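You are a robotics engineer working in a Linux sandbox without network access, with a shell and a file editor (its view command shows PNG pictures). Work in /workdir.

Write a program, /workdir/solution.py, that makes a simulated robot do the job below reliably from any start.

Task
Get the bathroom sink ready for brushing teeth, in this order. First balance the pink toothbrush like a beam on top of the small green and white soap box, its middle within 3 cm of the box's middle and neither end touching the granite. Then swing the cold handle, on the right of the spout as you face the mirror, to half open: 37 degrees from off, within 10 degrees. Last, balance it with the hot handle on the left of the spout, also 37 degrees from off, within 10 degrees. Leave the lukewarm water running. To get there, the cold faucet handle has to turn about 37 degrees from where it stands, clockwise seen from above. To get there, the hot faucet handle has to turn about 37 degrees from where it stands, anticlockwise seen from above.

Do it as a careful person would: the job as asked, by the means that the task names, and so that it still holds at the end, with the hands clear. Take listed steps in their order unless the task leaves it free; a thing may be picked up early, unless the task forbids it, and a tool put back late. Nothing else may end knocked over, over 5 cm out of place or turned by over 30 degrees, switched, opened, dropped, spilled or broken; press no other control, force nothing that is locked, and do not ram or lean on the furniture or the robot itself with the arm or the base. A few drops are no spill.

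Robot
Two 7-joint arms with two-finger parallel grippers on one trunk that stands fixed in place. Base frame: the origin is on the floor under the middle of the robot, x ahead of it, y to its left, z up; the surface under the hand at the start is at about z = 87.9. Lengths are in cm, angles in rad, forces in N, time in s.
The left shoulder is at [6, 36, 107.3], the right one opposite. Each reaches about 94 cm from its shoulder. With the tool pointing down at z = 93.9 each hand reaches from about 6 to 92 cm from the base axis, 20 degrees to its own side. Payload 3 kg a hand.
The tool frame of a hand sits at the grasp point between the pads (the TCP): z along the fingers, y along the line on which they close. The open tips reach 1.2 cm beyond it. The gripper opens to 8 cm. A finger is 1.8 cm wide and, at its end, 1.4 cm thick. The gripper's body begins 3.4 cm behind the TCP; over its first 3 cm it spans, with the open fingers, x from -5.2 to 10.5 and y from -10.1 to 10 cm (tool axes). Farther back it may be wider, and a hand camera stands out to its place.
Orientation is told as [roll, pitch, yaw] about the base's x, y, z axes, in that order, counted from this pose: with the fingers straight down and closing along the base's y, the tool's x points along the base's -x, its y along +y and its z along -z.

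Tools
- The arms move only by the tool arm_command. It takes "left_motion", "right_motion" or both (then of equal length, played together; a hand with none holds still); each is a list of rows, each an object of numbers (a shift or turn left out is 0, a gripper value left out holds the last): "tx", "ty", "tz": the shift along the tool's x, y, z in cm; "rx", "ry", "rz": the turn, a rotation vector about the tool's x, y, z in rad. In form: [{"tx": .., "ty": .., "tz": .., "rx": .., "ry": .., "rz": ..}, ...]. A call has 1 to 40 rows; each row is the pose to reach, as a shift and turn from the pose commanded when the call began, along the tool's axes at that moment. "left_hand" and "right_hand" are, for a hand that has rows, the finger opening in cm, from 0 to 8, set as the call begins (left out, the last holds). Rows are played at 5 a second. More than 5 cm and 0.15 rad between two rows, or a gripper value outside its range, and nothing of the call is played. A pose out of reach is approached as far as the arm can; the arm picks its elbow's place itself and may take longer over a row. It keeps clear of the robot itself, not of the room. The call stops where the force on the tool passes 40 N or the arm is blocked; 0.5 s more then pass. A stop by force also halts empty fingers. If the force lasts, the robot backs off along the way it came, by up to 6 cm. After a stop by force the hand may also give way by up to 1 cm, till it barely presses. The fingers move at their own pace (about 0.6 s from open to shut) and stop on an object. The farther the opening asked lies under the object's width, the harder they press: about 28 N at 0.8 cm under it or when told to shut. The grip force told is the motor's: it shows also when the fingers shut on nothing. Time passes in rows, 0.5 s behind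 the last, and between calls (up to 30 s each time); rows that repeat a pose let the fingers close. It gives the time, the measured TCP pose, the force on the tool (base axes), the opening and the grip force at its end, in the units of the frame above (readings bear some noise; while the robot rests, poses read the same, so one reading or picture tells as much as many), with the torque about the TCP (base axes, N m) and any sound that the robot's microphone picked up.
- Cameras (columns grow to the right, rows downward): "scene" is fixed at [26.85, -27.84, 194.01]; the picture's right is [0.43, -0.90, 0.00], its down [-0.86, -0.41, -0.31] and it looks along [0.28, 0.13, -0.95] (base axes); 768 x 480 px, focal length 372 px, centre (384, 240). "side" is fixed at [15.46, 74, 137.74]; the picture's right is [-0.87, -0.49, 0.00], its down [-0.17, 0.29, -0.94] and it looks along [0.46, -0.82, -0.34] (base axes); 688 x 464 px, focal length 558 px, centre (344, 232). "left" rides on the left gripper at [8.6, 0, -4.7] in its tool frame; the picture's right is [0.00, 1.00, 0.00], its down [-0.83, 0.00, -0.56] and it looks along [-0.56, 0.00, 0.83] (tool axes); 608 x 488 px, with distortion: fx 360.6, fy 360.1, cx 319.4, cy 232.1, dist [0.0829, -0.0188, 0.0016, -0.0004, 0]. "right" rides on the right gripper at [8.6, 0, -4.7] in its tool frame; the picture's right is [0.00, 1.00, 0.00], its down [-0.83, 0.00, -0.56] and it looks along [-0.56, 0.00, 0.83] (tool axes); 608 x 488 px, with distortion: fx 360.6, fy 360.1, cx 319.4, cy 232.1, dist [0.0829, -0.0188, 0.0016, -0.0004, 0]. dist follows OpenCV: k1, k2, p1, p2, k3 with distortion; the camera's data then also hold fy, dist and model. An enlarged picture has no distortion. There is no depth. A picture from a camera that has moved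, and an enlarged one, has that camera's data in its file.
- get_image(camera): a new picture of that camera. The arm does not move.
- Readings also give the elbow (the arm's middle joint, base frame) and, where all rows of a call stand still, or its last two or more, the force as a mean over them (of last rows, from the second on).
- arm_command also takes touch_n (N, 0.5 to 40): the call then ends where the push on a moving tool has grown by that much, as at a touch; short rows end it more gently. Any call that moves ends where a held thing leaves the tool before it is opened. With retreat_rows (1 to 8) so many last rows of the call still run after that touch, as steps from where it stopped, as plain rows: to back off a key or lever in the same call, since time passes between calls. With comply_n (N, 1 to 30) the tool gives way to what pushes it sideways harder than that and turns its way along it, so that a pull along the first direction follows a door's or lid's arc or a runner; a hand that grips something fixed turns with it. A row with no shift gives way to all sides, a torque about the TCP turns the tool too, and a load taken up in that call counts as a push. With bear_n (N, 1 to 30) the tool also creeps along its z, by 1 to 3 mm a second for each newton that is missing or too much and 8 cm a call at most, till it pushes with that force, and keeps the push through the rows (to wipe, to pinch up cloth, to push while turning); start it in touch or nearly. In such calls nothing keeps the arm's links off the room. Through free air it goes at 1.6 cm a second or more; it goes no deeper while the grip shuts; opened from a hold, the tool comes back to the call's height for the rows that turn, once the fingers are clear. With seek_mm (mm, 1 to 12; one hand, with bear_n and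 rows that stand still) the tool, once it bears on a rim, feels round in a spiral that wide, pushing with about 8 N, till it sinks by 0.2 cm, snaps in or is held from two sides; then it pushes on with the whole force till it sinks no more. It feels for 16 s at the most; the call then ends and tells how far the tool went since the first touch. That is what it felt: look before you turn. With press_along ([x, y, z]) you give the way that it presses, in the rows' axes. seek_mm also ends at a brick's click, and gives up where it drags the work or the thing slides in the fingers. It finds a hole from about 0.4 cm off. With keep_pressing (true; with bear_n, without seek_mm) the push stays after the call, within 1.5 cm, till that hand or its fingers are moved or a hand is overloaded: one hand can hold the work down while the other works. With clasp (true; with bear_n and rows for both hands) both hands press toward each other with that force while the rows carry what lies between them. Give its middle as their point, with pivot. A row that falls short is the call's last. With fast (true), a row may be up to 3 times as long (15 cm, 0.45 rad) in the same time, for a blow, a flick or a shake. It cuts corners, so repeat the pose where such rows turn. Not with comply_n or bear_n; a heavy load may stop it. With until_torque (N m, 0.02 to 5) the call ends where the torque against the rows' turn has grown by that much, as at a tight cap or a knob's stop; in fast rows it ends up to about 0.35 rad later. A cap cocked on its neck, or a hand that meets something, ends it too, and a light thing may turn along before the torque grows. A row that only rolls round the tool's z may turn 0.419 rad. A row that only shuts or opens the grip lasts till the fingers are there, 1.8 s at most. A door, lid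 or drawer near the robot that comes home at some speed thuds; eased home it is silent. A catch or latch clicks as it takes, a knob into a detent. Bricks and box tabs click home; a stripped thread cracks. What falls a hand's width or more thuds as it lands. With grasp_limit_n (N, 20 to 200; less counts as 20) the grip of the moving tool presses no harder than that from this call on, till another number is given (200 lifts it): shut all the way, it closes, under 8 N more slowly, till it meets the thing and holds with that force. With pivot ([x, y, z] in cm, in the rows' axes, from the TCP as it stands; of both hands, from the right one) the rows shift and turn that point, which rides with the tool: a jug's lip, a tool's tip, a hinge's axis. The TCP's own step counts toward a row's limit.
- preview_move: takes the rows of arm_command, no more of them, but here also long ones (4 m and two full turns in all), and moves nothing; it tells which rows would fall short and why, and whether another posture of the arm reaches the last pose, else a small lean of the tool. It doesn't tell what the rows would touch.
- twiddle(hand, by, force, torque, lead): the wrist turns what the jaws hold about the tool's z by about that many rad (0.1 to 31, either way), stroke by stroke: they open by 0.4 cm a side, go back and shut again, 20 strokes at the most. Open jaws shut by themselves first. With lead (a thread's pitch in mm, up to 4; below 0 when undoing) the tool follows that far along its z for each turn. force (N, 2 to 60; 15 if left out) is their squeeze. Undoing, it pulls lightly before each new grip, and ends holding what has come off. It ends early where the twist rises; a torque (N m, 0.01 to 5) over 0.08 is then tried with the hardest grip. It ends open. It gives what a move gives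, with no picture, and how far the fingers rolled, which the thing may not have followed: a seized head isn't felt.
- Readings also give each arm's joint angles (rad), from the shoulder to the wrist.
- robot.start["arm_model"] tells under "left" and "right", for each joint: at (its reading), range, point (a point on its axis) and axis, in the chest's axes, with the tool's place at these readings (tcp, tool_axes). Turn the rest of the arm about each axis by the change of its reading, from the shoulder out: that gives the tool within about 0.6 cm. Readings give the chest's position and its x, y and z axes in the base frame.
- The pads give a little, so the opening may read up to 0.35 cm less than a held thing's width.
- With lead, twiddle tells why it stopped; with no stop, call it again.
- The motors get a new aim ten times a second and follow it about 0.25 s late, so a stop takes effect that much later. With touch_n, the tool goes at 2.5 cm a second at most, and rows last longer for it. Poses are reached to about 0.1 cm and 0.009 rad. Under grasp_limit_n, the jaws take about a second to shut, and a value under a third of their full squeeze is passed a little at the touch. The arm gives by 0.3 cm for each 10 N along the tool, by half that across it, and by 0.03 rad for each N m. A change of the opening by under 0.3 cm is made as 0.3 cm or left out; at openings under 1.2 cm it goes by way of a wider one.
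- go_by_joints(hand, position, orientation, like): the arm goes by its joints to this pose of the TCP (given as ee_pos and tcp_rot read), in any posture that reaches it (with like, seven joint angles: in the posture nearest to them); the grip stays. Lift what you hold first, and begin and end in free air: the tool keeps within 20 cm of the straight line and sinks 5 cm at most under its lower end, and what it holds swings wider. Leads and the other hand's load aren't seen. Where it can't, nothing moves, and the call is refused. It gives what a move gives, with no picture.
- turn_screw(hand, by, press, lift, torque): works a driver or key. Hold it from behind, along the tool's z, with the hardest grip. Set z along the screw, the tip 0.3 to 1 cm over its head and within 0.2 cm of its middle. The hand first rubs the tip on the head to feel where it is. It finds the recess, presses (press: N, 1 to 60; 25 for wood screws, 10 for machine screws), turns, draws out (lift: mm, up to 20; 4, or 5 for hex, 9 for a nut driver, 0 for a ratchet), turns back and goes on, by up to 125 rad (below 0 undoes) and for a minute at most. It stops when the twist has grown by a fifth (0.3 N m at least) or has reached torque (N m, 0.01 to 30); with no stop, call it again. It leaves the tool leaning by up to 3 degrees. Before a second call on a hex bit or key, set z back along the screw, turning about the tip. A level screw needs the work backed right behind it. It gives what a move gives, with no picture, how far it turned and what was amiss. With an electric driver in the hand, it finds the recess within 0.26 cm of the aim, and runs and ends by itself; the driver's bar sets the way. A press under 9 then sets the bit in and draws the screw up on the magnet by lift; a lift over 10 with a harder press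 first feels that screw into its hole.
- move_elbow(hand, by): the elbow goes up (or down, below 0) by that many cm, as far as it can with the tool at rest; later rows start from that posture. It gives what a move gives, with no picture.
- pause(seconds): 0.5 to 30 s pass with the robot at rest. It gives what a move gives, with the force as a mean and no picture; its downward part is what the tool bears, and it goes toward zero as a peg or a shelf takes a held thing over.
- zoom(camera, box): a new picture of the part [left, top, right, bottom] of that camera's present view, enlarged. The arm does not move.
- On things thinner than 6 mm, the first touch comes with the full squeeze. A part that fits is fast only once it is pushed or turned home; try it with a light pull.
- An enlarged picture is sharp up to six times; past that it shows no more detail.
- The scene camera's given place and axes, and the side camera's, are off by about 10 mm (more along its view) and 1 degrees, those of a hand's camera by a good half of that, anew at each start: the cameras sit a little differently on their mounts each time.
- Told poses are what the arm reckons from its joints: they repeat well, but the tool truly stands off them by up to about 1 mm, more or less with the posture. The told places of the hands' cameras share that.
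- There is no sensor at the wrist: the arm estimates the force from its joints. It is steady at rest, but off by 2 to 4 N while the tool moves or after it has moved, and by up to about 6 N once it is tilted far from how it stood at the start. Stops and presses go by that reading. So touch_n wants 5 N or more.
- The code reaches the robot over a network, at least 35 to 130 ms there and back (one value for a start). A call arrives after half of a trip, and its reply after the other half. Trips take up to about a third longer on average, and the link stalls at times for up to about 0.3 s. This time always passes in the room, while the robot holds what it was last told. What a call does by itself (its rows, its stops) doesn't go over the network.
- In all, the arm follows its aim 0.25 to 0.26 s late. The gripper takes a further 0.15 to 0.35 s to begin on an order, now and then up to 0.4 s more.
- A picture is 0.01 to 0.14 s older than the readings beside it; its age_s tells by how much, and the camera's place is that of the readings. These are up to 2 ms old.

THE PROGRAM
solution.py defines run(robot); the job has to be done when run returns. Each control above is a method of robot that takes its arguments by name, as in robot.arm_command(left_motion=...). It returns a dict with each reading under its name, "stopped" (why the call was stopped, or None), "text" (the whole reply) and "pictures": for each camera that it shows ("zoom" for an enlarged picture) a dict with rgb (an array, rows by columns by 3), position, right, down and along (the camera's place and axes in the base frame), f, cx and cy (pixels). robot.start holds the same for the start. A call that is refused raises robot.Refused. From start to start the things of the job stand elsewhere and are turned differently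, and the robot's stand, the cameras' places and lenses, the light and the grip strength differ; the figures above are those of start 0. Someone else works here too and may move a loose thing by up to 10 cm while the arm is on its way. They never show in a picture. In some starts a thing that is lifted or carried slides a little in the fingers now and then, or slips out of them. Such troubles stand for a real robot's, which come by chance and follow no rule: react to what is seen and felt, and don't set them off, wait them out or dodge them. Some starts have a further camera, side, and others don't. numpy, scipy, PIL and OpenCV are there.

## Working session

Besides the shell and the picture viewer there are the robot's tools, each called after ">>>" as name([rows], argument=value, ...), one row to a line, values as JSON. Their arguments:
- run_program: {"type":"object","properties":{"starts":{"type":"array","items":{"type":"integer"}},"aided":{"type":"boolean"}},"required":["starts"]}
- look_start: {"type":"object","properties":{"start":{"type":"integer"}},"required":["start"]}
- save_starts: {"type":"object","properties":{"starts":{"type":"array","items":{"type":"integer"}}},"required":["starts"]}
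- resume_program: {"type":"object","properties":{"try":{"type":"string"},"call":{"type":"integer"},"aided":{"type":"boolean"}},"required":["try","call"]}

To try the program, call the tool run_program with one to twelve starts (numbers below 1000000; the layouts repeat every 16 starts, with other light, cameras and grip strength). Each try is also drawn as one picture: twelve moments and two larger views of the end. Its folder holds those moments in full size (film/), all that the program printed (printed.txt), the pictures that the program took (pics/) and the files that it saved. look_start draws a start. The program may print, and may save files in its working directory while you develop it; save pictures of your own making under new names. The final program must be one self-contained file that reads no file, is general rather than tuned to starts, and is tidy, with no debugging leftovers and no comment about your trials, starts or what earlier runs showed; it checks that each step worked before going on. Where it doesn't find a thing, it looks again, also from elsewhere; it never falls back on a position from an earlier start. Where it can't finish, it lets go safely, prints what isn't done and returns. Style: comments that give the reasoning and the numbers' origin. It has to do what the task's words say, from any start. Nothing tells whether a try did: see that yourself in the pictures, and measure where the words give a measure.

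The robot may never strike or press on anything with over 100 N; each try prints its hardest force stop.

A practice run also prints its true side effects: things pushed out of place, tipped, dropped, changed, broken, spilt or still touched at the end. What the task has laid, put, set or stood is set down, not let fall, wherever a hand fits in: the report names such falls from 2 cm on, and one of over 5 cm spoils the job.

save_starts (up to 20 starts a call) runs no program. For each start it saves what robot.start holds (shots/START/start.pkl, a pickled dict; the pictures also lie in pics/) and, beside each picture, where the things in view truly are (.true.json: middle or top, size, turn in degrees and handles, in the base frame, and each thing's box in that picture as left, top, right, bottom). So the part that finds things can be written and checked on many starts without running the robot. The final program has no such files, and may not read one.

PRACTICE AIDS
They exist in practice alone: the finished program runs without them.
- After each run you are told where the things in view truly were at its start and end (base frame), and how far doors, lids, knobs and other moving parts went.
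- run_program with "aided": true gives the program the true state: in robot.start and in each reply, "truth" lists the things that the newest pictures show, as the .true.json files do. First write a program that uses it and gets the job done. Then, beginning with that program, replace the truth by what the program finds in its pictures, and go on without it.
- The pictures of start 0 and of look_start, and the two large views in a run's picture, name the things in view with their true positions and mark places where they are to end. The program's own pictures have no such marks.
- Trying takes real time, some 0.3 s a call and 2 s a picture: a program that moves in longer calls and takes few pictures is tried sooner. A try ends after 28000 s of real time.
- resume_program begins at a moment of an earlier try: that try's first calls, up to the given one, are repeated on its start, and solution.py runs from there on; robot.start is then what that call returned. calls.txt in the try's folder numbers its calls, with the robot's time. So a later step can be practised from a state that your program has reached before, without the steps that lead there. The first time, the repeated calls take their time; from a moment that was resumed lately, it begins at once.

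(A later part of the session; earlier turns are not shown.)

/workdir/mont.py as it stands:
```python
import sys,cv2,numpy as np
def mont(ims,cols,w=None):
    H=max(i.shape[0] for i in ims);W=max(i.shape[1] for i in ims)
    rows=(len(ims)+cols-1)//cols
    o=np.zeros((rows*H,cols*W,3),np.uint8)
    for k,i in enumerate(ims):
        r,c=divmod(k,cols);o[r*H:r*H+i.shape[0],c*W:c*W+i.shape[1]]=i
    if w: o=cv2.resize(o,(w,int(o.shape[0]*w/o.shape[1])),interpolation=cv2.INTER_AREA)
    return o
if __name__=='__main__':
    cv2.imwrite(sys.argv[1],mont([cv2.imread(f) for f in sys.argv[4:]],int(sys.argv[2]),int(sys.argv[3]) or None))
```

View /workdir/v/a.png

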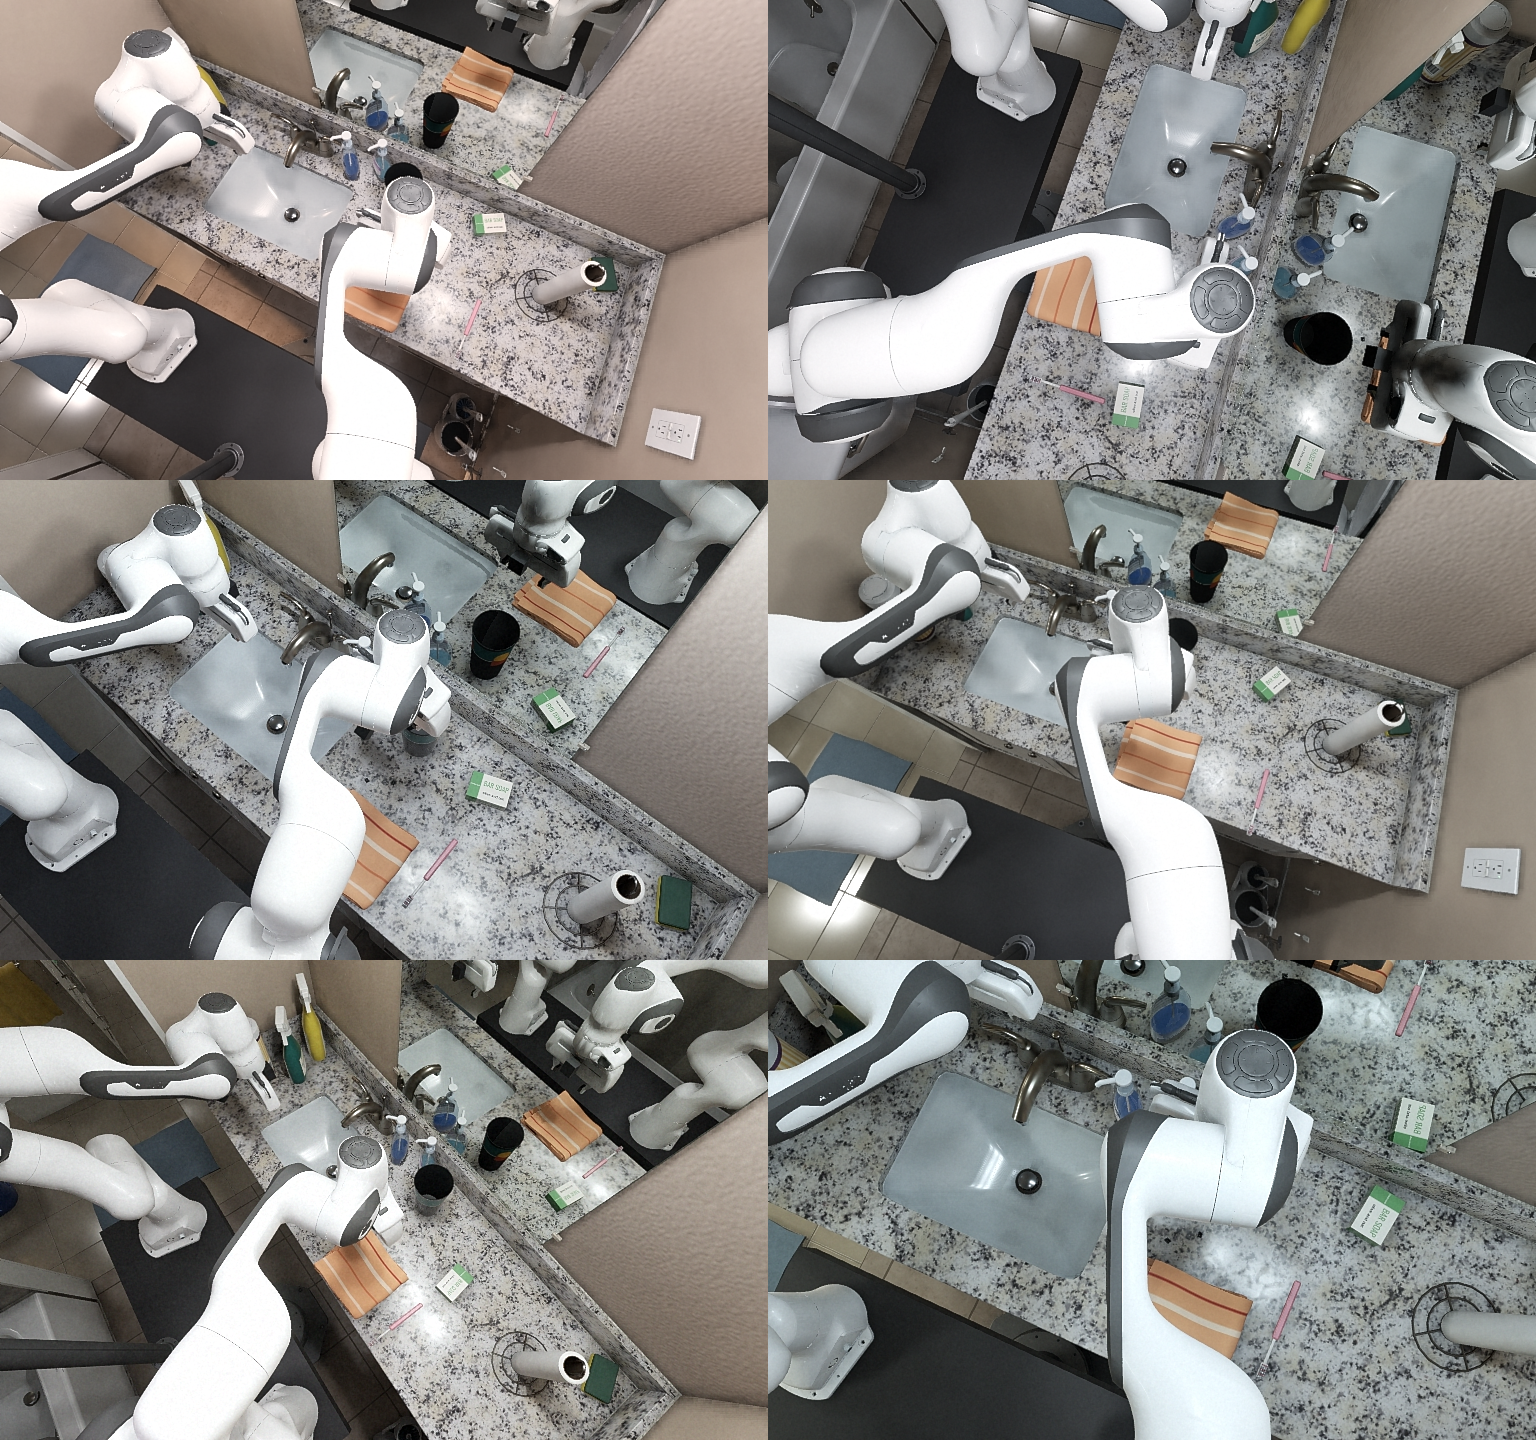

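View /workdir/v/b.png

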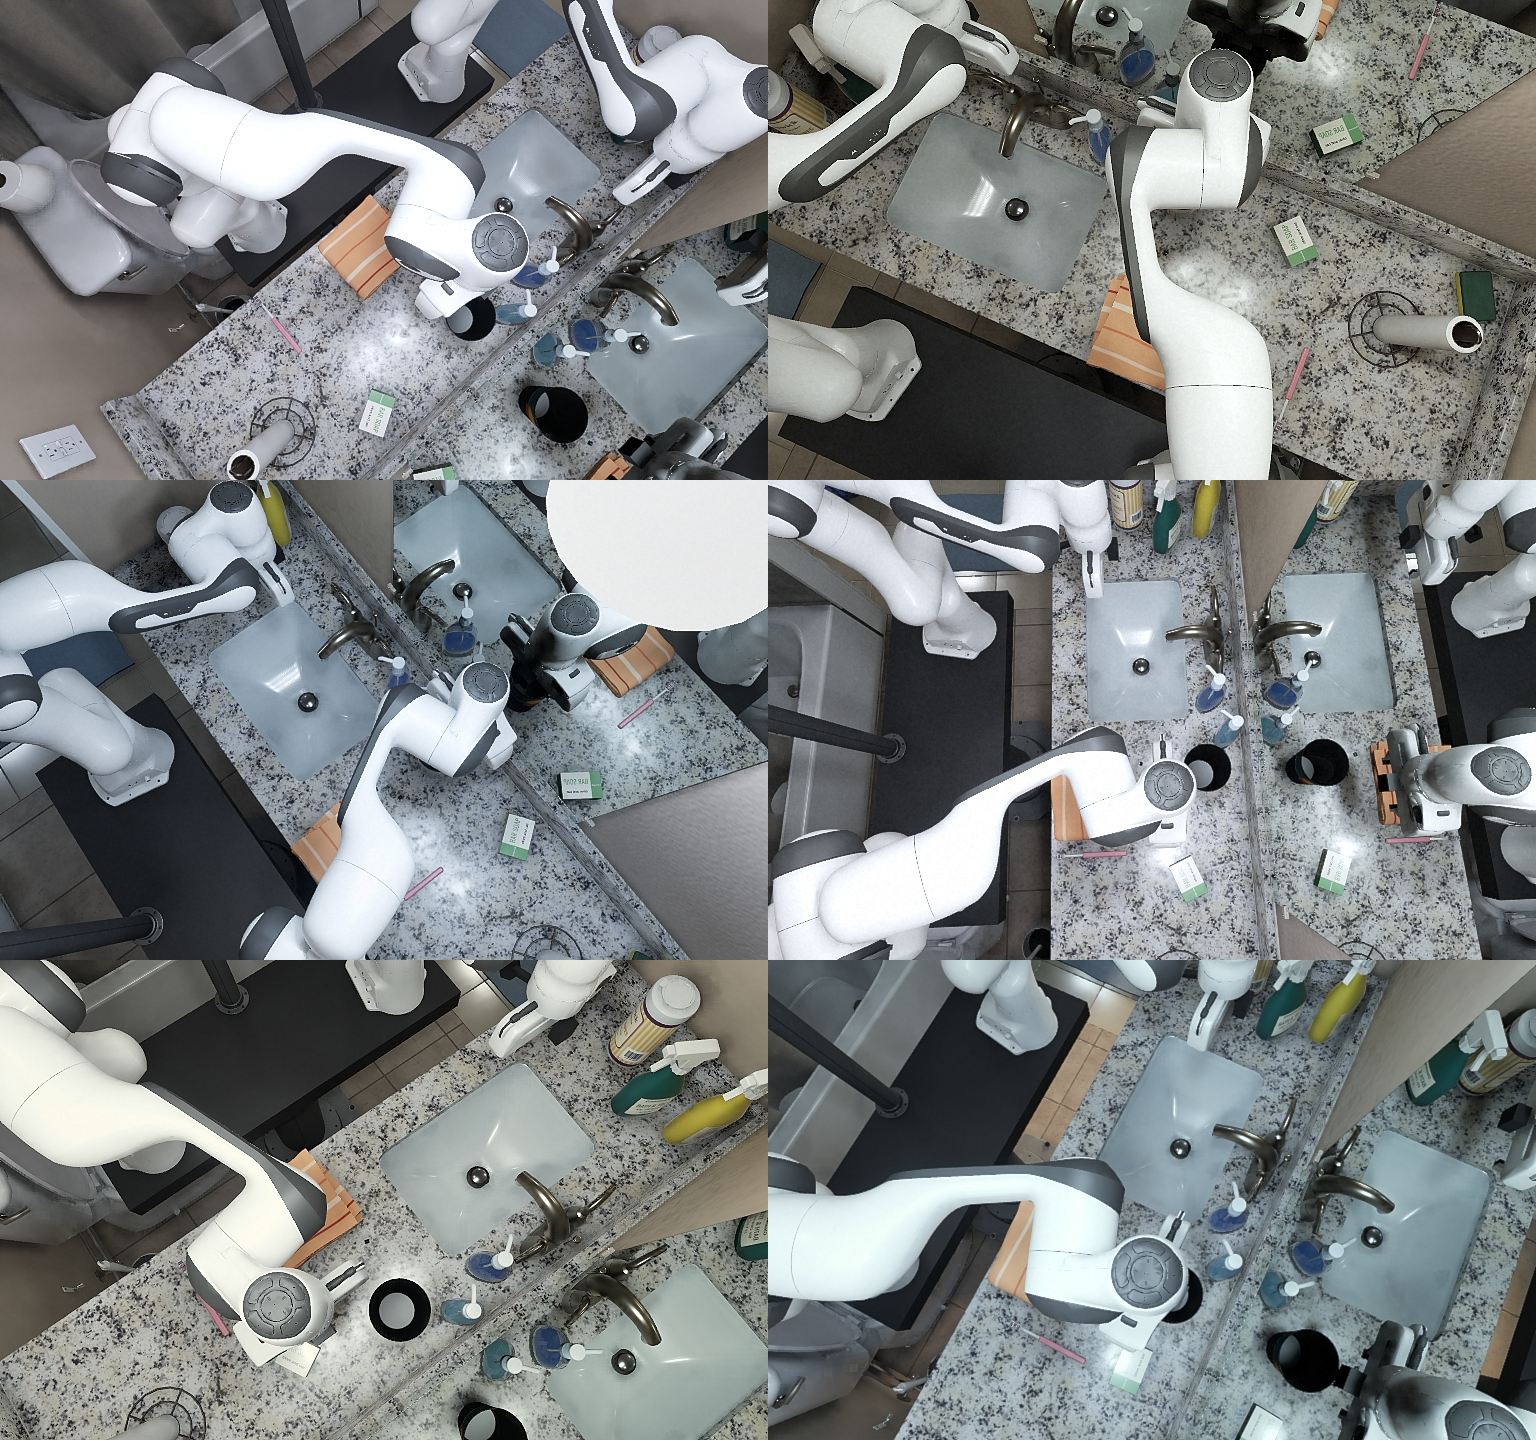

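View /workdir/v/c.png

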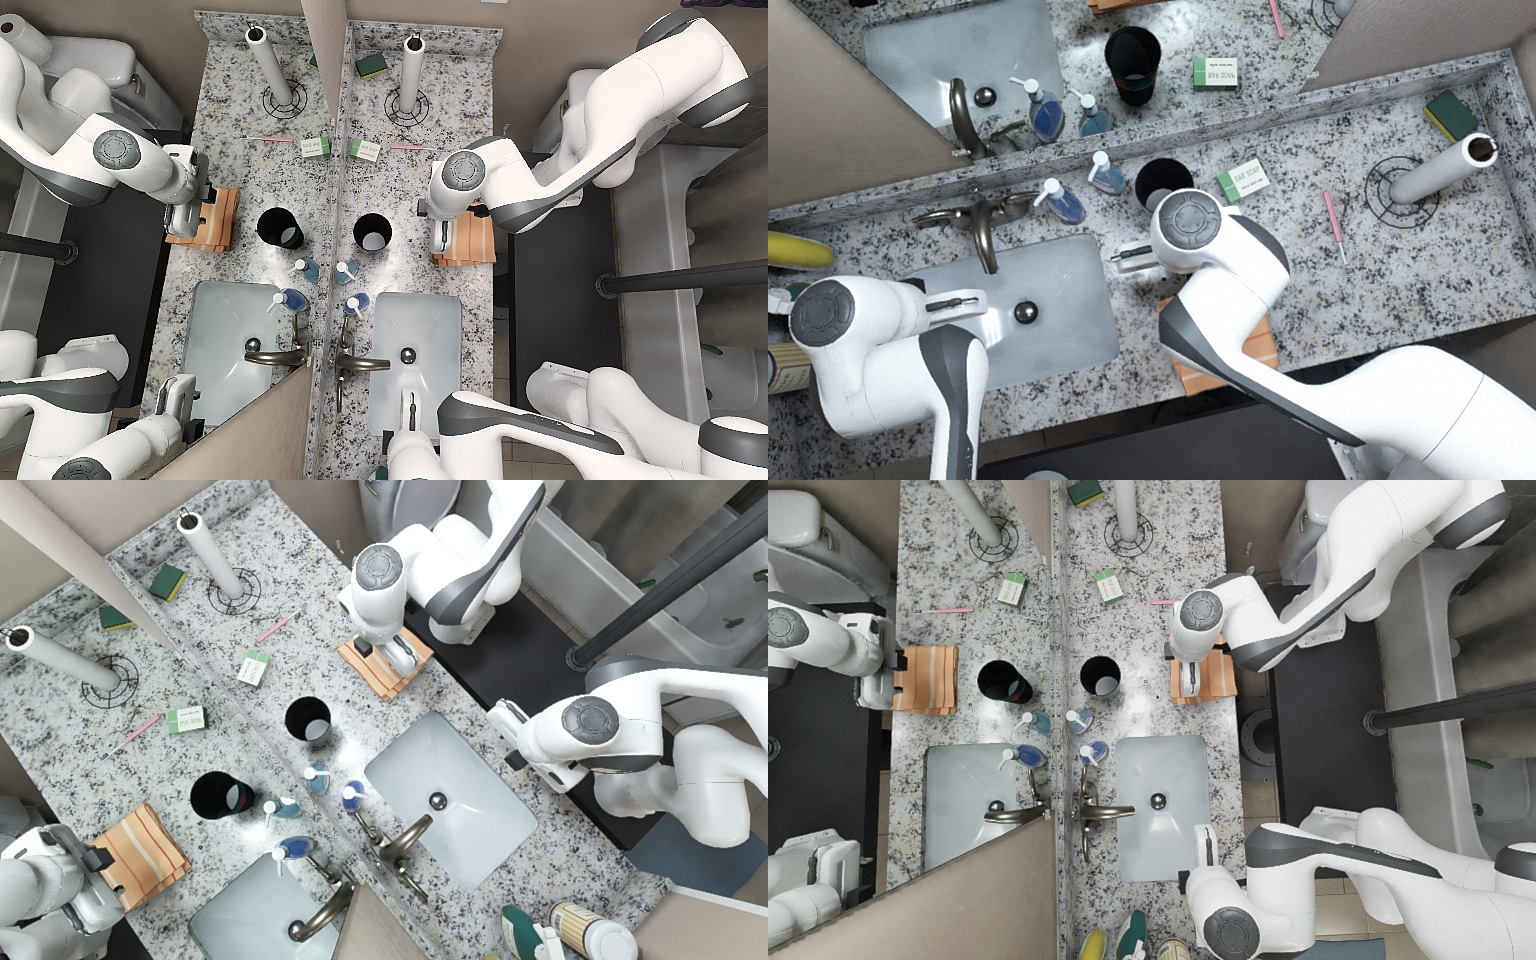

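```bash
cd /workdir; python3 mont.py v/a.png 4 1800 shots/{0,1,2,3,4,5,6,7,8,9,10,11,12,13,14,15}/pics/000_left.png; python3 mont.py v/b.png 2 0 shots/{1,2,3,5,6,7}/pics/000_side.png; python3 - <<'E'
import pickle
for s in range(16):
    st=pickle.load(open(f'shots/{s}/start.pkl','rb'))
    for c in ('scene','left','side'):
        p=st['pictures'][c]; print(s,c,p['rgb'].shape,p['f'],p['cx'],p['cy'],p.get('dist'),p.get('model'),p['position'])
E
```

```text
0 scene (480, 768, 3) 371.8 384.0 240.0 None None [ 26.85 -27.84 194.01]
0 left (488, 608, 3) 360.6 319.4 232.1 [ 0.0829 -0.0188  0.0016 -0.0004  0.    ] radial [ 45.35  26.48 125.36]
0 side (464, 688, 3) 558.2 344.0 232.0 None None [ 15.46  74.   137.74]
1 scene (480, 768, 3) 450.4 384.0 240.0 None None [ 57.1  -13.   197.11]
1 left (488, 608, 3) 360.6 319.4 232.1 [ 0.0829 -0.0188  0.0016 -0.0004  0.    ] radial [ 44.78  37.43 124.28]
1 side (464, 688, 3) 516.6 344.0 232.0 None None [ 45.52  60.42 175.39]
2 scene (480, 768, 3) 630.5 384.0 240.0 None None [ 19.44 -46.25 221.29]
2 left (488, 608, 3) 360.6 319.4 232.1 [ 0.0829 -0.0188  0.0016 -0.0004  0.    ] radial [ 42.17  21.51 123.7 ]
2 side (464, 688, 3) 417.3 344.0 232.0 None None [ 64.23  18.33 190.1 ]
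3 scene (480, 768, 3) 392.5 384.0 240.0 None None [ 21.84 -24.93 195.64]
3 left (488, 608, 3) 360.6 319.4 232.1 [ 0.0829 -0.0188  0.0016 -0.0004  0.    ] radial [ 49.58  25.9  126.02]
3 side (464, 688, 3) 571.6 344.0 232.0 None None [ 18.85  79.52 132.7 ]
4 scene (480, 768, 3) 357.6 384.0 240.0 None None [ 35.94 -37.71 190.28]
4 left (488, 608, 3) 360.6 319.4 232.1 [ 0.0829 -0.0188  0.0016 -0.0004  0.    ] radial [ 39.16  33.73 116.05]
4 side (464, 688, 3) 569.6 344.0 232.0 None None [  2.01  75.84 121.86]
5 scene (480, 768, 3) 598.6 384.0 240.0 None None [ 37.88 -22.92 196.03]
5 left (488, 608, 3) 360.6 319.4 232.1 [ 0.0829 -0.0188  0.0016 -0.0004  0.    ] radial [ 56.32  17.7  121.92]
5 side (464, 688, 3) 637.4 344.0 232.0 None None [ 10.93  62.98 140.37]
6 scene (480, 768, 3) 429.3 384.0 240.0 None None [ 53.34 -29.05 197.43]
6 left (488, 608, 3) 360.6 319.4 232.1 [ 0.0829 -0.0188  0.0016 -0.0004  0.    ] radial [ 54.15  28.52 122.28]
6 side (464, 688, 3) 637.4 344.0 232.0 None None [-21.47  96.28 156.54]
7 scene (480, 768, 3) 545.7 384.0 240.0 None None [ 37.25 -17.34 201.05]
7 left (488, 608, 3) 360.6 319.4 232.1 [ 0.0829 -0.0188  0.0016 -0.0004  0.    ] radial [ 55.04  27.1  122.08]
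7 side (464, 688, 3) 637.4 344.0 232.0 None None [ -4.04  67.21 203.8 ]
8 scene (480, 768, 3) 605.6 384.0 240.0 None None [ 35.65 -28.05 227.37]
8 left (488, 608, 3) 360.6 319.4 232.1 [ 0.0829 -0.0188  0.0016 -0.0004  0.    ] radial [ 44.72  37.65 116.46]
8 side (464, 688, 3) 637.4 344.0 232.0 None None [-93.54 152.97 164.82]
9 scene (480, 768, 3) 431.7 384.0 240.0 None None [ 57.45 -21.34 197.81]
9 left (488, 608, 3) 360.6 319.4 232.1 [ 0.0829 -0.0188  0.0016 -0.0004  0.    ] radial [ 40.49  32.67 116.93]
9 side (464, 688, 3) 637.4 344.0 232.0 None None [ -8.09 103.21 147.41]
10 scene (480, 768, 3) 526.8 384.0 240.0 None None [ 70.39 -16.4  195.78]
10 left (488, 608, 3) 360.6 319.4 232.1 [ 0.0829 -0.0188  0.0016 -0.0004  0.    ] radial [ 39.18  32.96 119.61]
10 side (464, 688, 3) 563.8 344.0 232.0 None None [  8.19  73.   134.45]
11 scene (480, 768, 3) 470.7 384.0 240.0 None None [ 68.65 -14.57 190.12]
11 left (488, 608, 3) 360.6 319.4 232.1 [ 0.0829 -0.0188  0.0016 -0.0004  0.    ] radial [ 48.08  35.56 117.44]
11 side (464, 688, 3) 637.4 344.0 232.0 None None [ -5.55 -62.71 120.68]
12 scene (480, 768, 3) 338.3 384.0 240.0 None None [ 62.44  13.14 194.97]
12 left (488, 608, 3) 360.6 319.4 232.1 [ 0.0829 -0.0188  0.0016 -0.0004  0.    ] radial [ 47.36  38.36 117.78]
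12 side (464, 688, 3) 637.4 344.0 232.0 None None [ 15.41  75.9  134.06]
13 scene (480, 768, 3) 555.6 384.0 240.0 None None [ 39.02   3.71 198.65]
13 left (488, 608, 3) 360.6 319.4 232.1 [ 0.0829 -0.0188  0.0016 -0.0004  0.    ] radial [ 38.41  37.6  119.8 ]
13 side (464, 688, 3) 570.2 344.0 232.0 None None [ -4.06  74.3  134.71]
14 scene (480, 768, 3) 394.3 384.0 240.0 None None [ 62.49  -6.22 192.  ]
14 left (488, 608, 3) 360.6 319.4 232.1 [ 0.0829 -0.0188  0.0016 -0.0004  0.    ] radial [ 24.93   3.53 117.09]
14 side (464, 688, 3) 560.1 344.0 232.0 None None [ -6.46 -87.77 135.15]
15 scene (480, 768, 3) 372.3 384.0 240.0 None None [ 58.98  10.38 198.36]
15 left (488, 608, 3) 360.6 319.4 232.1 [ 0.0829 -0.0188  0.0016 -0.0004  0.    ] radial [ 41.68  32.42 123.37]
15 side (464, 688, 3) 578.7 344.0 232.0 None None [ 12.51  73.53 135.33]
```

View /workdir/v/a.png

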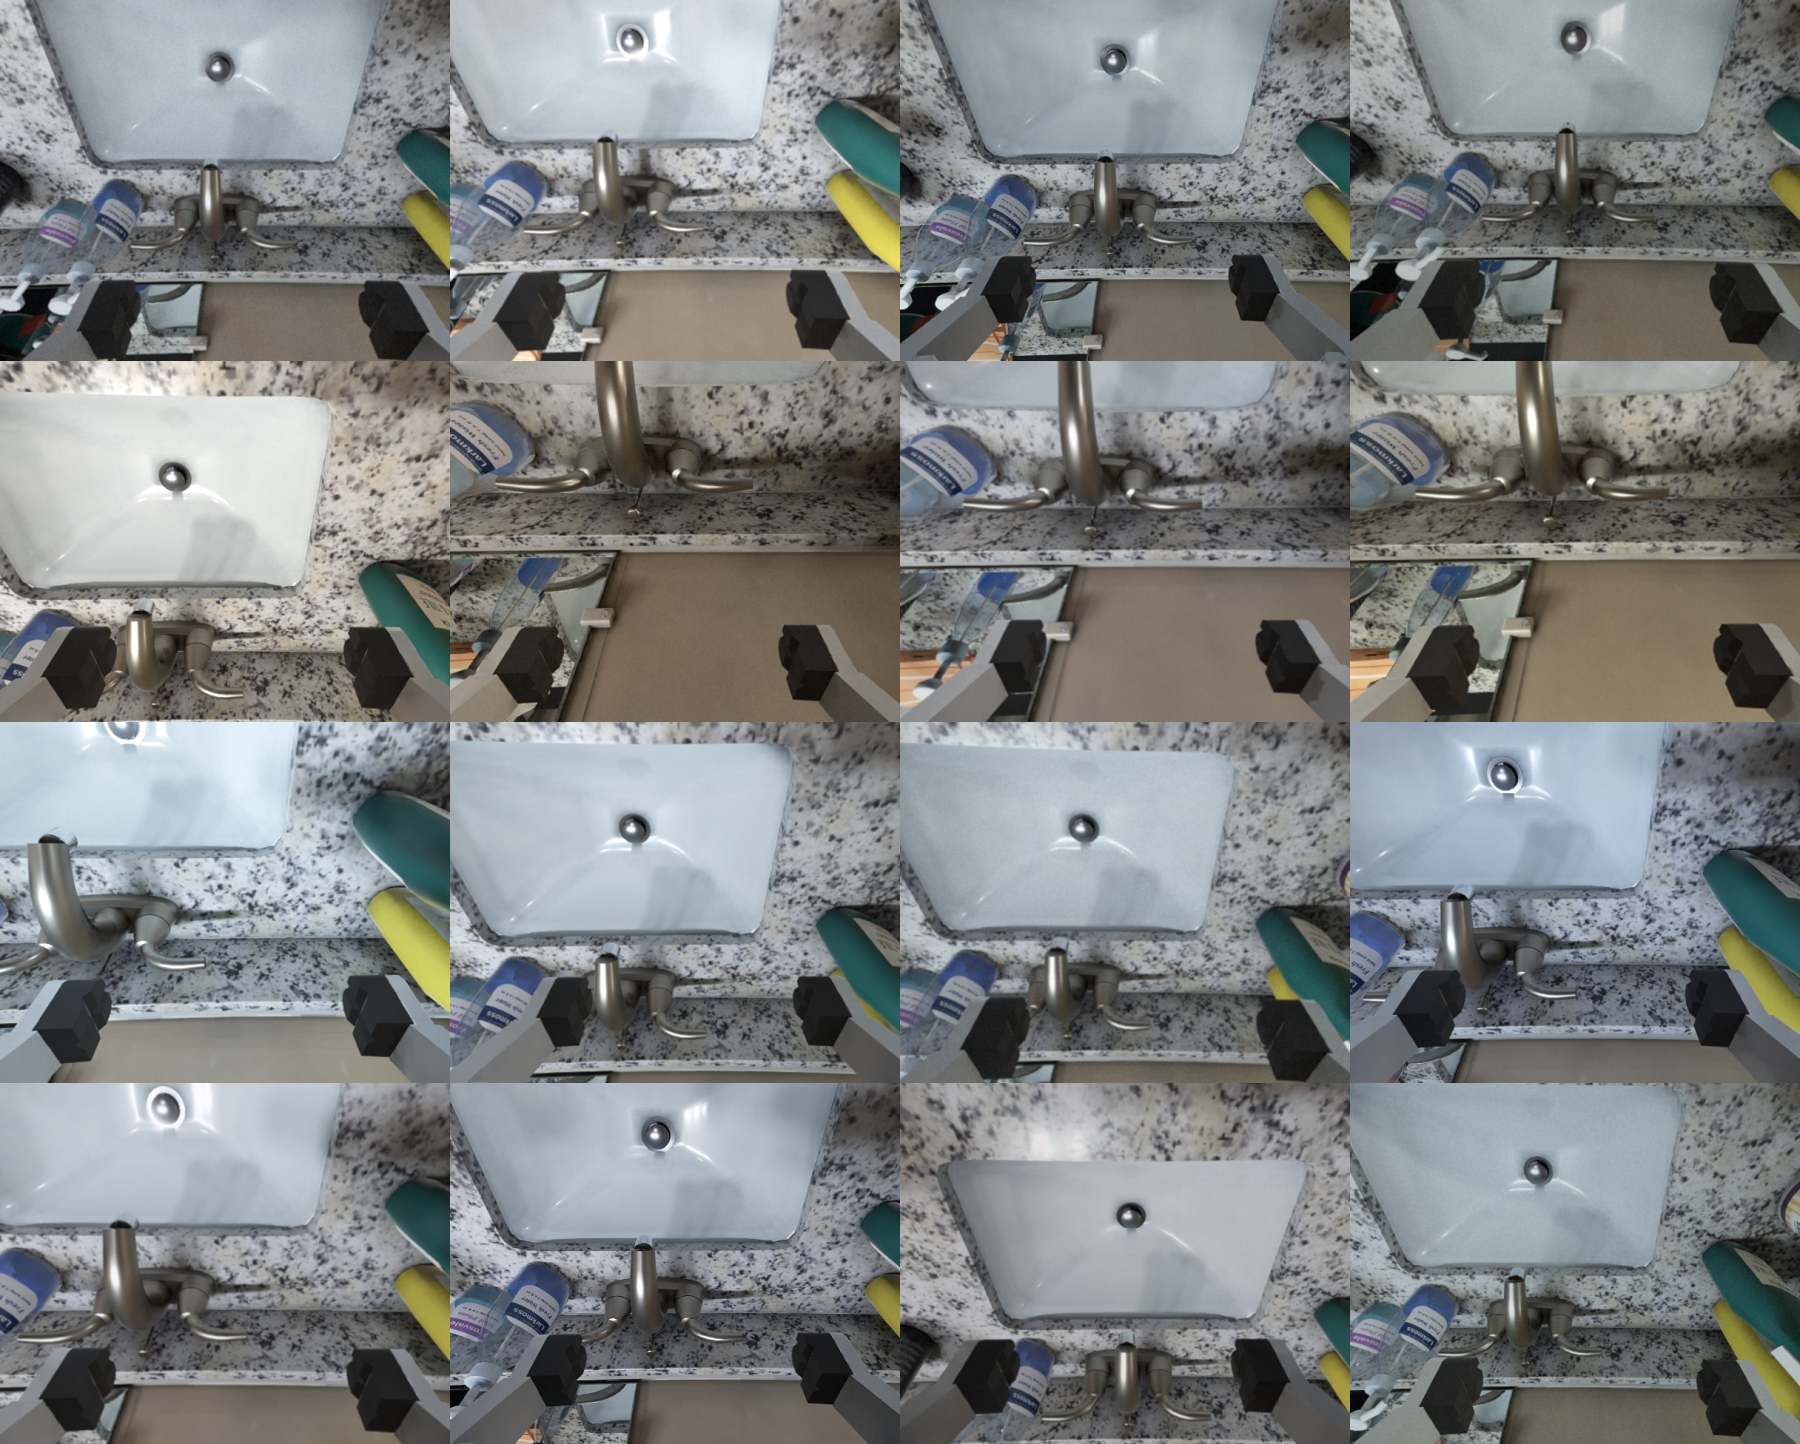

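View /workdir/v/b.png

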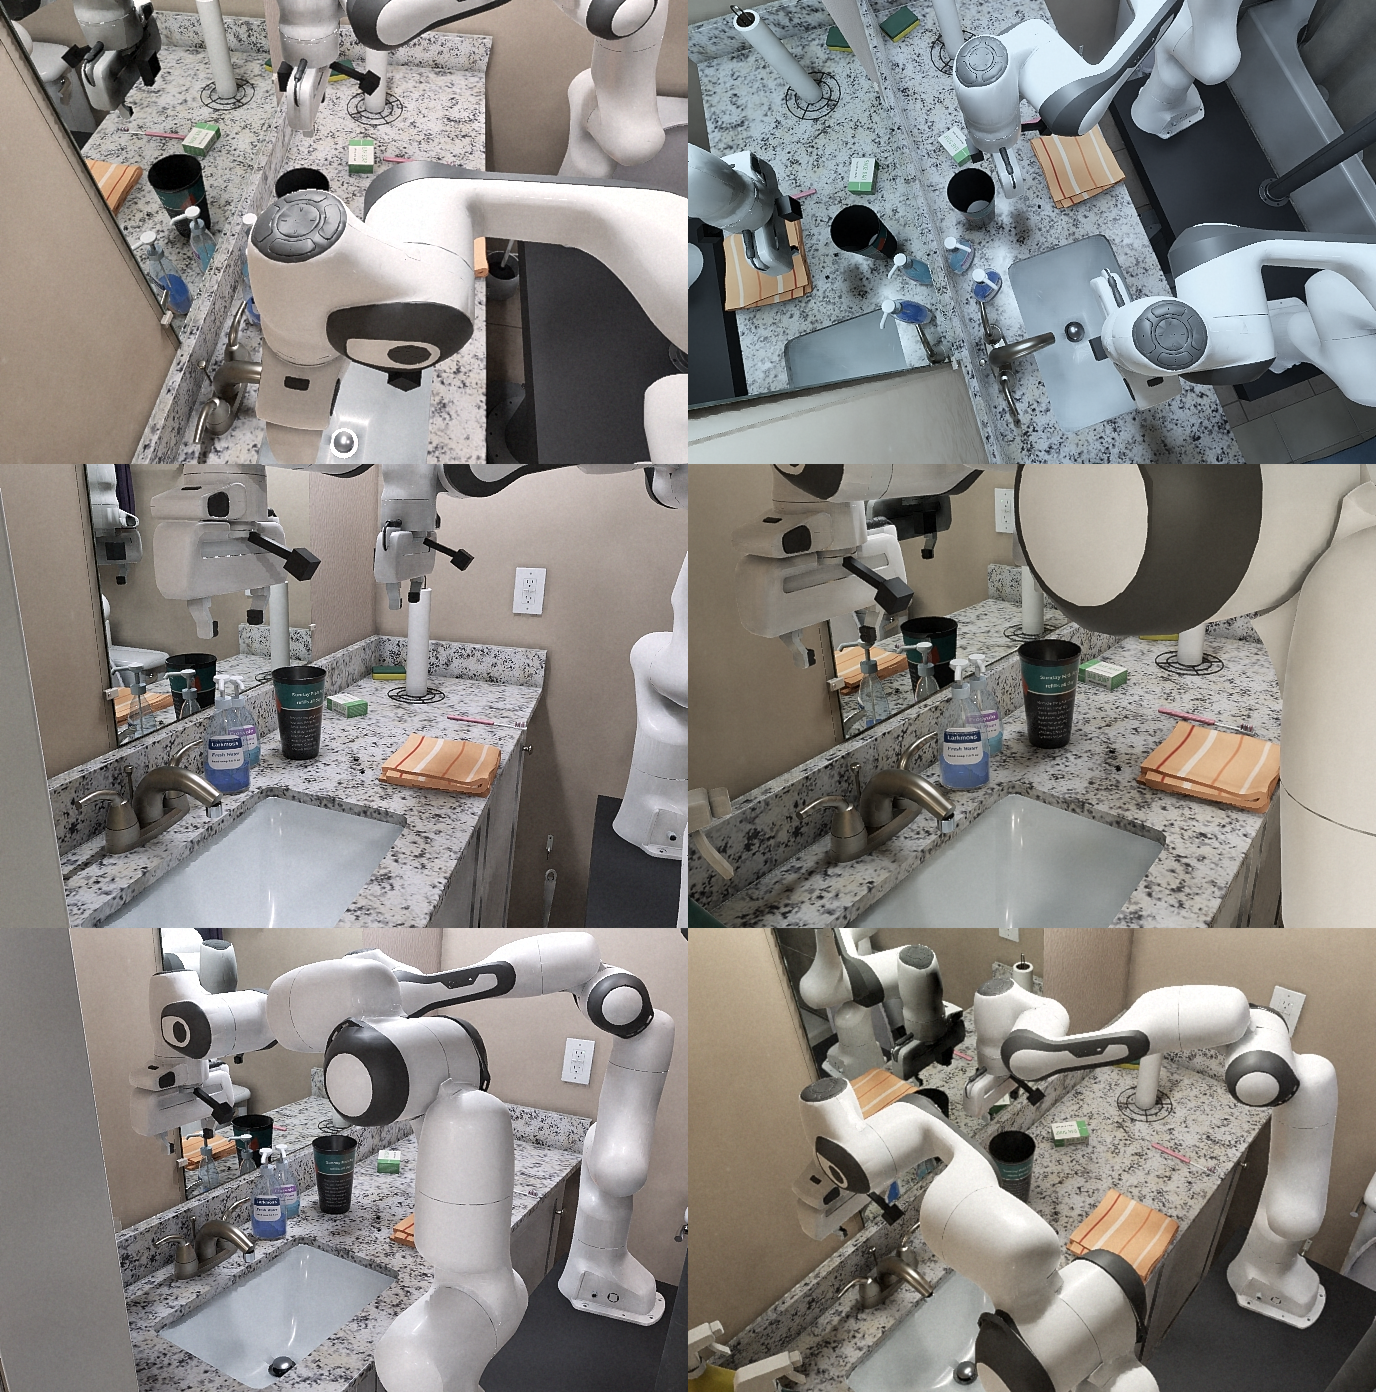

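```bash
cd /workdir; mkdir -p dev; cat > dev/base.py <<'E'
import pickle
import numpy as np
from scipy.spatial.transform import Rotation as Rot
DOWN = np.diag([-1.0, 1.0, -1.0])
def ori(roll=0,pitch=0,yaw=0):
    return Rot.from_euler('xyz',[roll,pitch,yaw],degrees=True).as_matrix()@DOWN
class Arm:
    def __init__(s,robot,side):
        s.robot=robot;s.side=side;s.read(robot.start);s.p,s.R=s.mp.copy(),s.mR.copy()
    def read(s,r):
        s.last=r
        s.mp=np.array(r[s.side+'_ee_pos']);s.mR=Rot.from_euler('xyz',r[s.side+'_tcp_rot']).as_matrix()@DOWN
        s.gap=r[s.side+'_finger_gap'];s.force=np.array(r[s.side+'_ft_force'])
    def rows(s,poses):
        out=[]
        for p,R in poses:
            t=s.R.T@(p-s.p);r=Rot.from_matrix(s.R.T@R).as_rotvec()
            out.append(dict(zip(('tx','ty','tz','rx','ry','rz'),map(float,[*t,*r]))))
        return out
    def play(s,poses,hand=None,**kw):
        kw[s.side+'_motion']=s.rows(poses)
        if hand is not None: kw[s.side+'_hand']=hand
        r=s.robot.arm_command(**kw);s.read(r)
        if r['stopped'] or np.linalg.norm(s.mp-poses[-1][0])>0.5:
            print('STOP',r['stopped'],s.mp,poses[-1][0],r['text'][-400:]);s.p,s.R=s.mp.copy(),s.mR.copy()
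        else: s.p,s.R=np.array(poses[-1][0],float),poses[-1][1]
        return r
    def line(s,p,R=None,step=3.5,turn=0.12):
        p=np.array(p,float);R=s.R if R is None else R
        rv=Rot.from_matrix(s.R.T@R).as_rotvec()
        n=max(1,int(np.ceil(max(np.linalg.norm(p-s.p)/step,np.linalg.norm(rv)/turn))))
        return [(s.p+(p-s.p)*k/n,s.R@Rot.from_rotvec(rv*k/n).as_matrix()) for k in range(1,n+1)]
    def go(s,p,R=None,hand=None,step=3.5,turn=0.12,**kw):
        P=s.line(p,R,step,turn);P.append(P[-1])
        while P:
            r=s.play(P[:40],hand,**kw);P=P[40:]
            if r['stopped']:break
        return r
def truth(r,name):
    return [t for t in r['truth'] if t['name']==name][0]
E
cat > dev/ex1.py <<'E'
def run(robot):
    L=Arm(robot,'left');R=Arm(robot,'right');log=[]
    print(type(robot.start.get('truth')),str(robot.start.get('truth'))[:300])
    def snap(a,tag,zoom=None):
        r=robot.get_image(camera=a.side);a.read(r)
        log.append(dict(tag=tag,pic=r['pictures'][a.side],p=a.mp,R=a.mR,q=r[a.side+'_joint angles'],gap=a.gap))
        if zoom:
            z=robot.zoom(camera=a.side,box=zoom)
            log.append(dict(tag=tag+'z',pic=z['pictures']['zoom'],p=a.mp,R=a.mR))
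    r=L.go([58,22.6,120],ori());print(r['text'],list(r['pictures']))
    snap(L,'f0',[170,170,470,410])
    L.go([68,22.6,114],ori());snap(L,'f1',[120,60,520,380])
    L.go([73,22.6,114],ori());snap(L,'f2')
    L.go([70,14,116],ori());snap(L,'f3')
    L.go([70,32,114],ori());snap(L,'f4')
    L.go([55,22.6,110],ori(0,-30,0));snap(L,'f5')
    L.go([56,20,103],ori(0,-45,0));snap(L,'f6',[120,80,520,400])
    L.go([60,34,112],ori(0,-10,-35));snap(L,'f7')
    L.go([60,12,116],ori(0,-10,30));snap(L,'f8')
    L.go([50,30,120],ori())
    R.go([42,-45,112],ori());snap(R,'b0')
    R.go([36,-45,103],ori());snap(R,'b1',[200,60,440,400])
    R.go([45,-40,100],ori(0,0,-90));snap(R,'b2')
    R.go([45,-36,96],ori(0,0,-90));snap(R,'b3')
    R.go([45,-40,110],ori(0,0,0));
    R.go([65,-40,110],ori());snap(R,'b4')
    R.go([55,-55,122],ori());snap(R,'b5')
    for c in('side','scene'):
        r=robot.get_image(camera=c);log.append(dict(tag=c,pic=r['pictures'][c]))
    pickle.dump(log,open('log.pkl','wb'))
E
cat dev/base.py dev/ex1.py > solution.py
```

```text
(no output)
```

>>> run_program(starts=[0], aided=true)

```text
start 0: the program crashed; ended at 1 s after 2 calls; force stops 0; side effects: none; picture: runs/002_start0/film.png
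truly, at the start (base frame, cm): pink toothbrush middle [45.1, -45.8, 88.6], turned 180.0 degrees; bar soap box middle [76.4, -39.8, 89.5], turned -61.0 degrees; cold faucet handle middle [77.7, 16.2, 94.4], turned to 0.0 degrees (shut 0.0, open 75.0); hot faucet handle middle [77.7, 28.9, 94.4], turned to 0.0 degrees (shut 0.0, open 75.0); orange washcloth middle [43.5, -17.3, 89.0], its own corners [[52.5, -7.1, 88.2], [50.9, -6.8, 88.7], [50.9, -6.5, 89.3], [52.6, -8.7, 89.7]], 27% lying open; bathroom spray trigger middle [64.4, 51.7, 108.7], turned to -0.0 degrees (shut 0.0, open 22.0); mini hair clip middle [60.0, -14.4, 88.4], turned -170.0 degrees; mini hair clip jaw middle [60.0, -14.0, 88.4], turned to -0.0 degrees (shut 0.0, open 55.0); tall plastic cup middle [71.5, -12.6, 96.3], turned -125.0 degrees; mini hair clip jaw middle [56.5, -9.3, 88.4], turned to -0.0 degrees (shut 0.0, open 55.0); mini hair clip middle [56.9, -9.4, 88.4], turned -110.0 degrees; blue soap pump middle [74.7, 7.1, 107.2], slid to -0.0 (shut 0.0, open 1.3); lilac soap pump middle [78.4, -2.1, 104.4], slid to -0.0 (shut 0.0, open 1.3); sink drain lift rod middle [80.9, 22.6, 95.1], slid to -0.0 (shut 0.0, open 2.4); bathroom spray middle [66.3, 55.0, 100.9], turned -30.0 degrees; blue soap bottle middle [75.2, 6.5, 96.1], turned -145.0 degrees
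truly, at the end (base frame, cm): pink toothbrush middle [45.1, -45.8, 88.6], turned 180.0 degrees; bar soap box middle [76.4, -39.8, 89.5], turned -61.0 degrees; cold faucet handle middle [77.7, 16.2, 94.4], turned to 0.0 degrees (shut 0.0, open 75.0); hot faucet handle middle [77.7, 28.9, 94.4], turned to 0.0 degrees (shut 0.0, open 75.0); blue soap pump middle [74.7, 7.1, 107.2], slid to -0.0 (shut 0.0, open 1.3); orange washcloth middle [43.5, -17.3, 89.0], its own corners [[52.5, -7.1, 88.2], [50.9, -6.8, 88.7], [50.9, -6.5, 89.3], [52.6, -8.7, 89.7]], 27% lying open; mini hair clip middle [60.0, -14.4, 88.4], turned -170.0 degrees; mini hair clip jaw middle [60.0, -14.0, 88.4], turned to -0.0 degrees (shut 0.0, open 55.0); tall plastic cup middle [71.5, -12.6, 96.3], turned -125.0 degrees; mini hair clip jaw middle [56.5, -9.3, 88.4], turned to -0.0 degrees (shut 0.0, open 55.0); mini hair clip middle [56.9, -9.4, 88.4], turned -110.0 degrees; bathroom spray trigger middle [64.4, 51.7, 108.7], turned to -0.0 degrees (shut 0.0, open 22.0); sink drain lift rod middle [80.9, 22.6, 95.1], slid to -0.0 (shut 0.0, open 2.4); blue soap bottle middle [75.2, 6.5, 96.1], turned -145.0 degrees; lilac soap pump middle [78.4, -2.1, 104.4], slid to -0.0 (shut 0.0, open 1.3); bathroom spray middle [66.3, 55.0, 100.9], turned -30.0 degrees
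truly, parts that move: cold faucet handle turns from 0 (shut) to 75 (open) degrees: 0 at the start, 0 to 0 on the way, 0 at the end; hot faucet handle turns from 0 (shut) to 75 (open) degrees: 0 at the start, 0 to 0 on the way, 0 at the end; bathroom spray trigger turns from 0 (shut) to 22 (open) degrees: -0 at the start, -0 to -0 on the way, -0 at the end; mini hair clip jaw turns from 0 (shut) to 55 (open) degrees: -0 at the start, -0 to -0 on the way, -0 at the end; mini hair clip jaw turns from 0 (shut) to 55 (open) degrees: -0 at the start, -0 to -0 on the way, -0 at the end; blue soap pump slides from 0 (shut) to 13 (open) mm: -0 at the start, -0 to -0 on the way, -0 at the end; lilac soap pump slides from 0 (shut) to 13 (open) mm: -0 at the start, -0 to -0 on the way, -0 at the end; sink drain lift rod slides from 0 (shut) to 24 (open) mm: -0 at the start, -0 to -0 on the way, -0 at the end
<class 'list'> [{'name': 'pink toothbrush', 'centre': [45.1, -45.8, 88.6], 'size': [18.2, 1.3, 1.5], 'yaw': 180.0, 'tilt': 0, 'foot_top_z': [87.9, 89.4]}, {'name': 'bar soap box', 'centre': [76.4, -39.8, 89.5], 'size': [9.0, 6.0, 3.2], 'yaw': -61.0, 'tilt': 0, 'foot_top_z': [87.9, 91.1]}, {'name': 'cold faucet han
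time: 1.2
left_ee_pos: [57.95, 22.63, 119.93]
left_tcp_rot: [0.0, 0.002, -0.002]
left_ft_force: [-0.2, 1.0, -2.8]
left_moment: [0.0, -0.07, -0.05]
left_finger_gap: 8.0
left_finger_force: 0.1
left_joint angles: [0.124, -0.084, 0.122, 1.836, 0.01, 1.389, 0.243]
left_elbow: [11.31, 34.29, 139.51]
right_ee_pos: [50.06, -21.3, 116.38]
right_tcp_rot: [0.0, 0.0, -0.001]
right_ft_force: [0.0, 1.4, 0.6]
right_moment: [-0.19, 0.04, -0.06]
right_finger_gap: 8.0
right_finger_force: 0.2
right_joint angles: [0.154, -0.307, 0.15, 2.157, 0.047, 1.286, 0.284]
right_elbow: [4.09, -35.0, 139.88]
left joints allow a turn about the tool's z of: [3.84, -1.745]
chest position: [0.01, -0.01, 107.3]
chest axes: [[1.0, -0.0001, -0.0001], [0.0001, 1.0, 0.0001], [0.0001, -0.0001, 1.0]] []
Traceback (most recent call last):
  File "solution.py", line 51, in run
    snap(L,'f0',[170,170,470,410])
    ~~~~^^^^^^^^^^^^^^^^^^^^^^^^^^
  File "solution.py", line 45, in snap
    r=robot.get_image(camera=a.side);a.read(r)
                                     ~~~~~~^^^
  File "solution.py", line 12, in read
    s.mp=np.array(r[s.side+'_ee_pos']);s.mR=Rot.from_euler('xyz',r[s.side+'_tcp_rot']).as_matrix()@DOWN
                  ~^^^^^^^^^^^^^^^^^^
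KeyError: 'left_ee_pos'
```

```bash
cd /workdir; sed -i 's/r=robot.get_image(camera=a.side);a.read(r)/r=robot.get_image(camera=a.side);print(tag,list(r))/' dev/ex1.py; cat dev/base.py dev/ex1.py > solution.py
```

```text
(no output)
```

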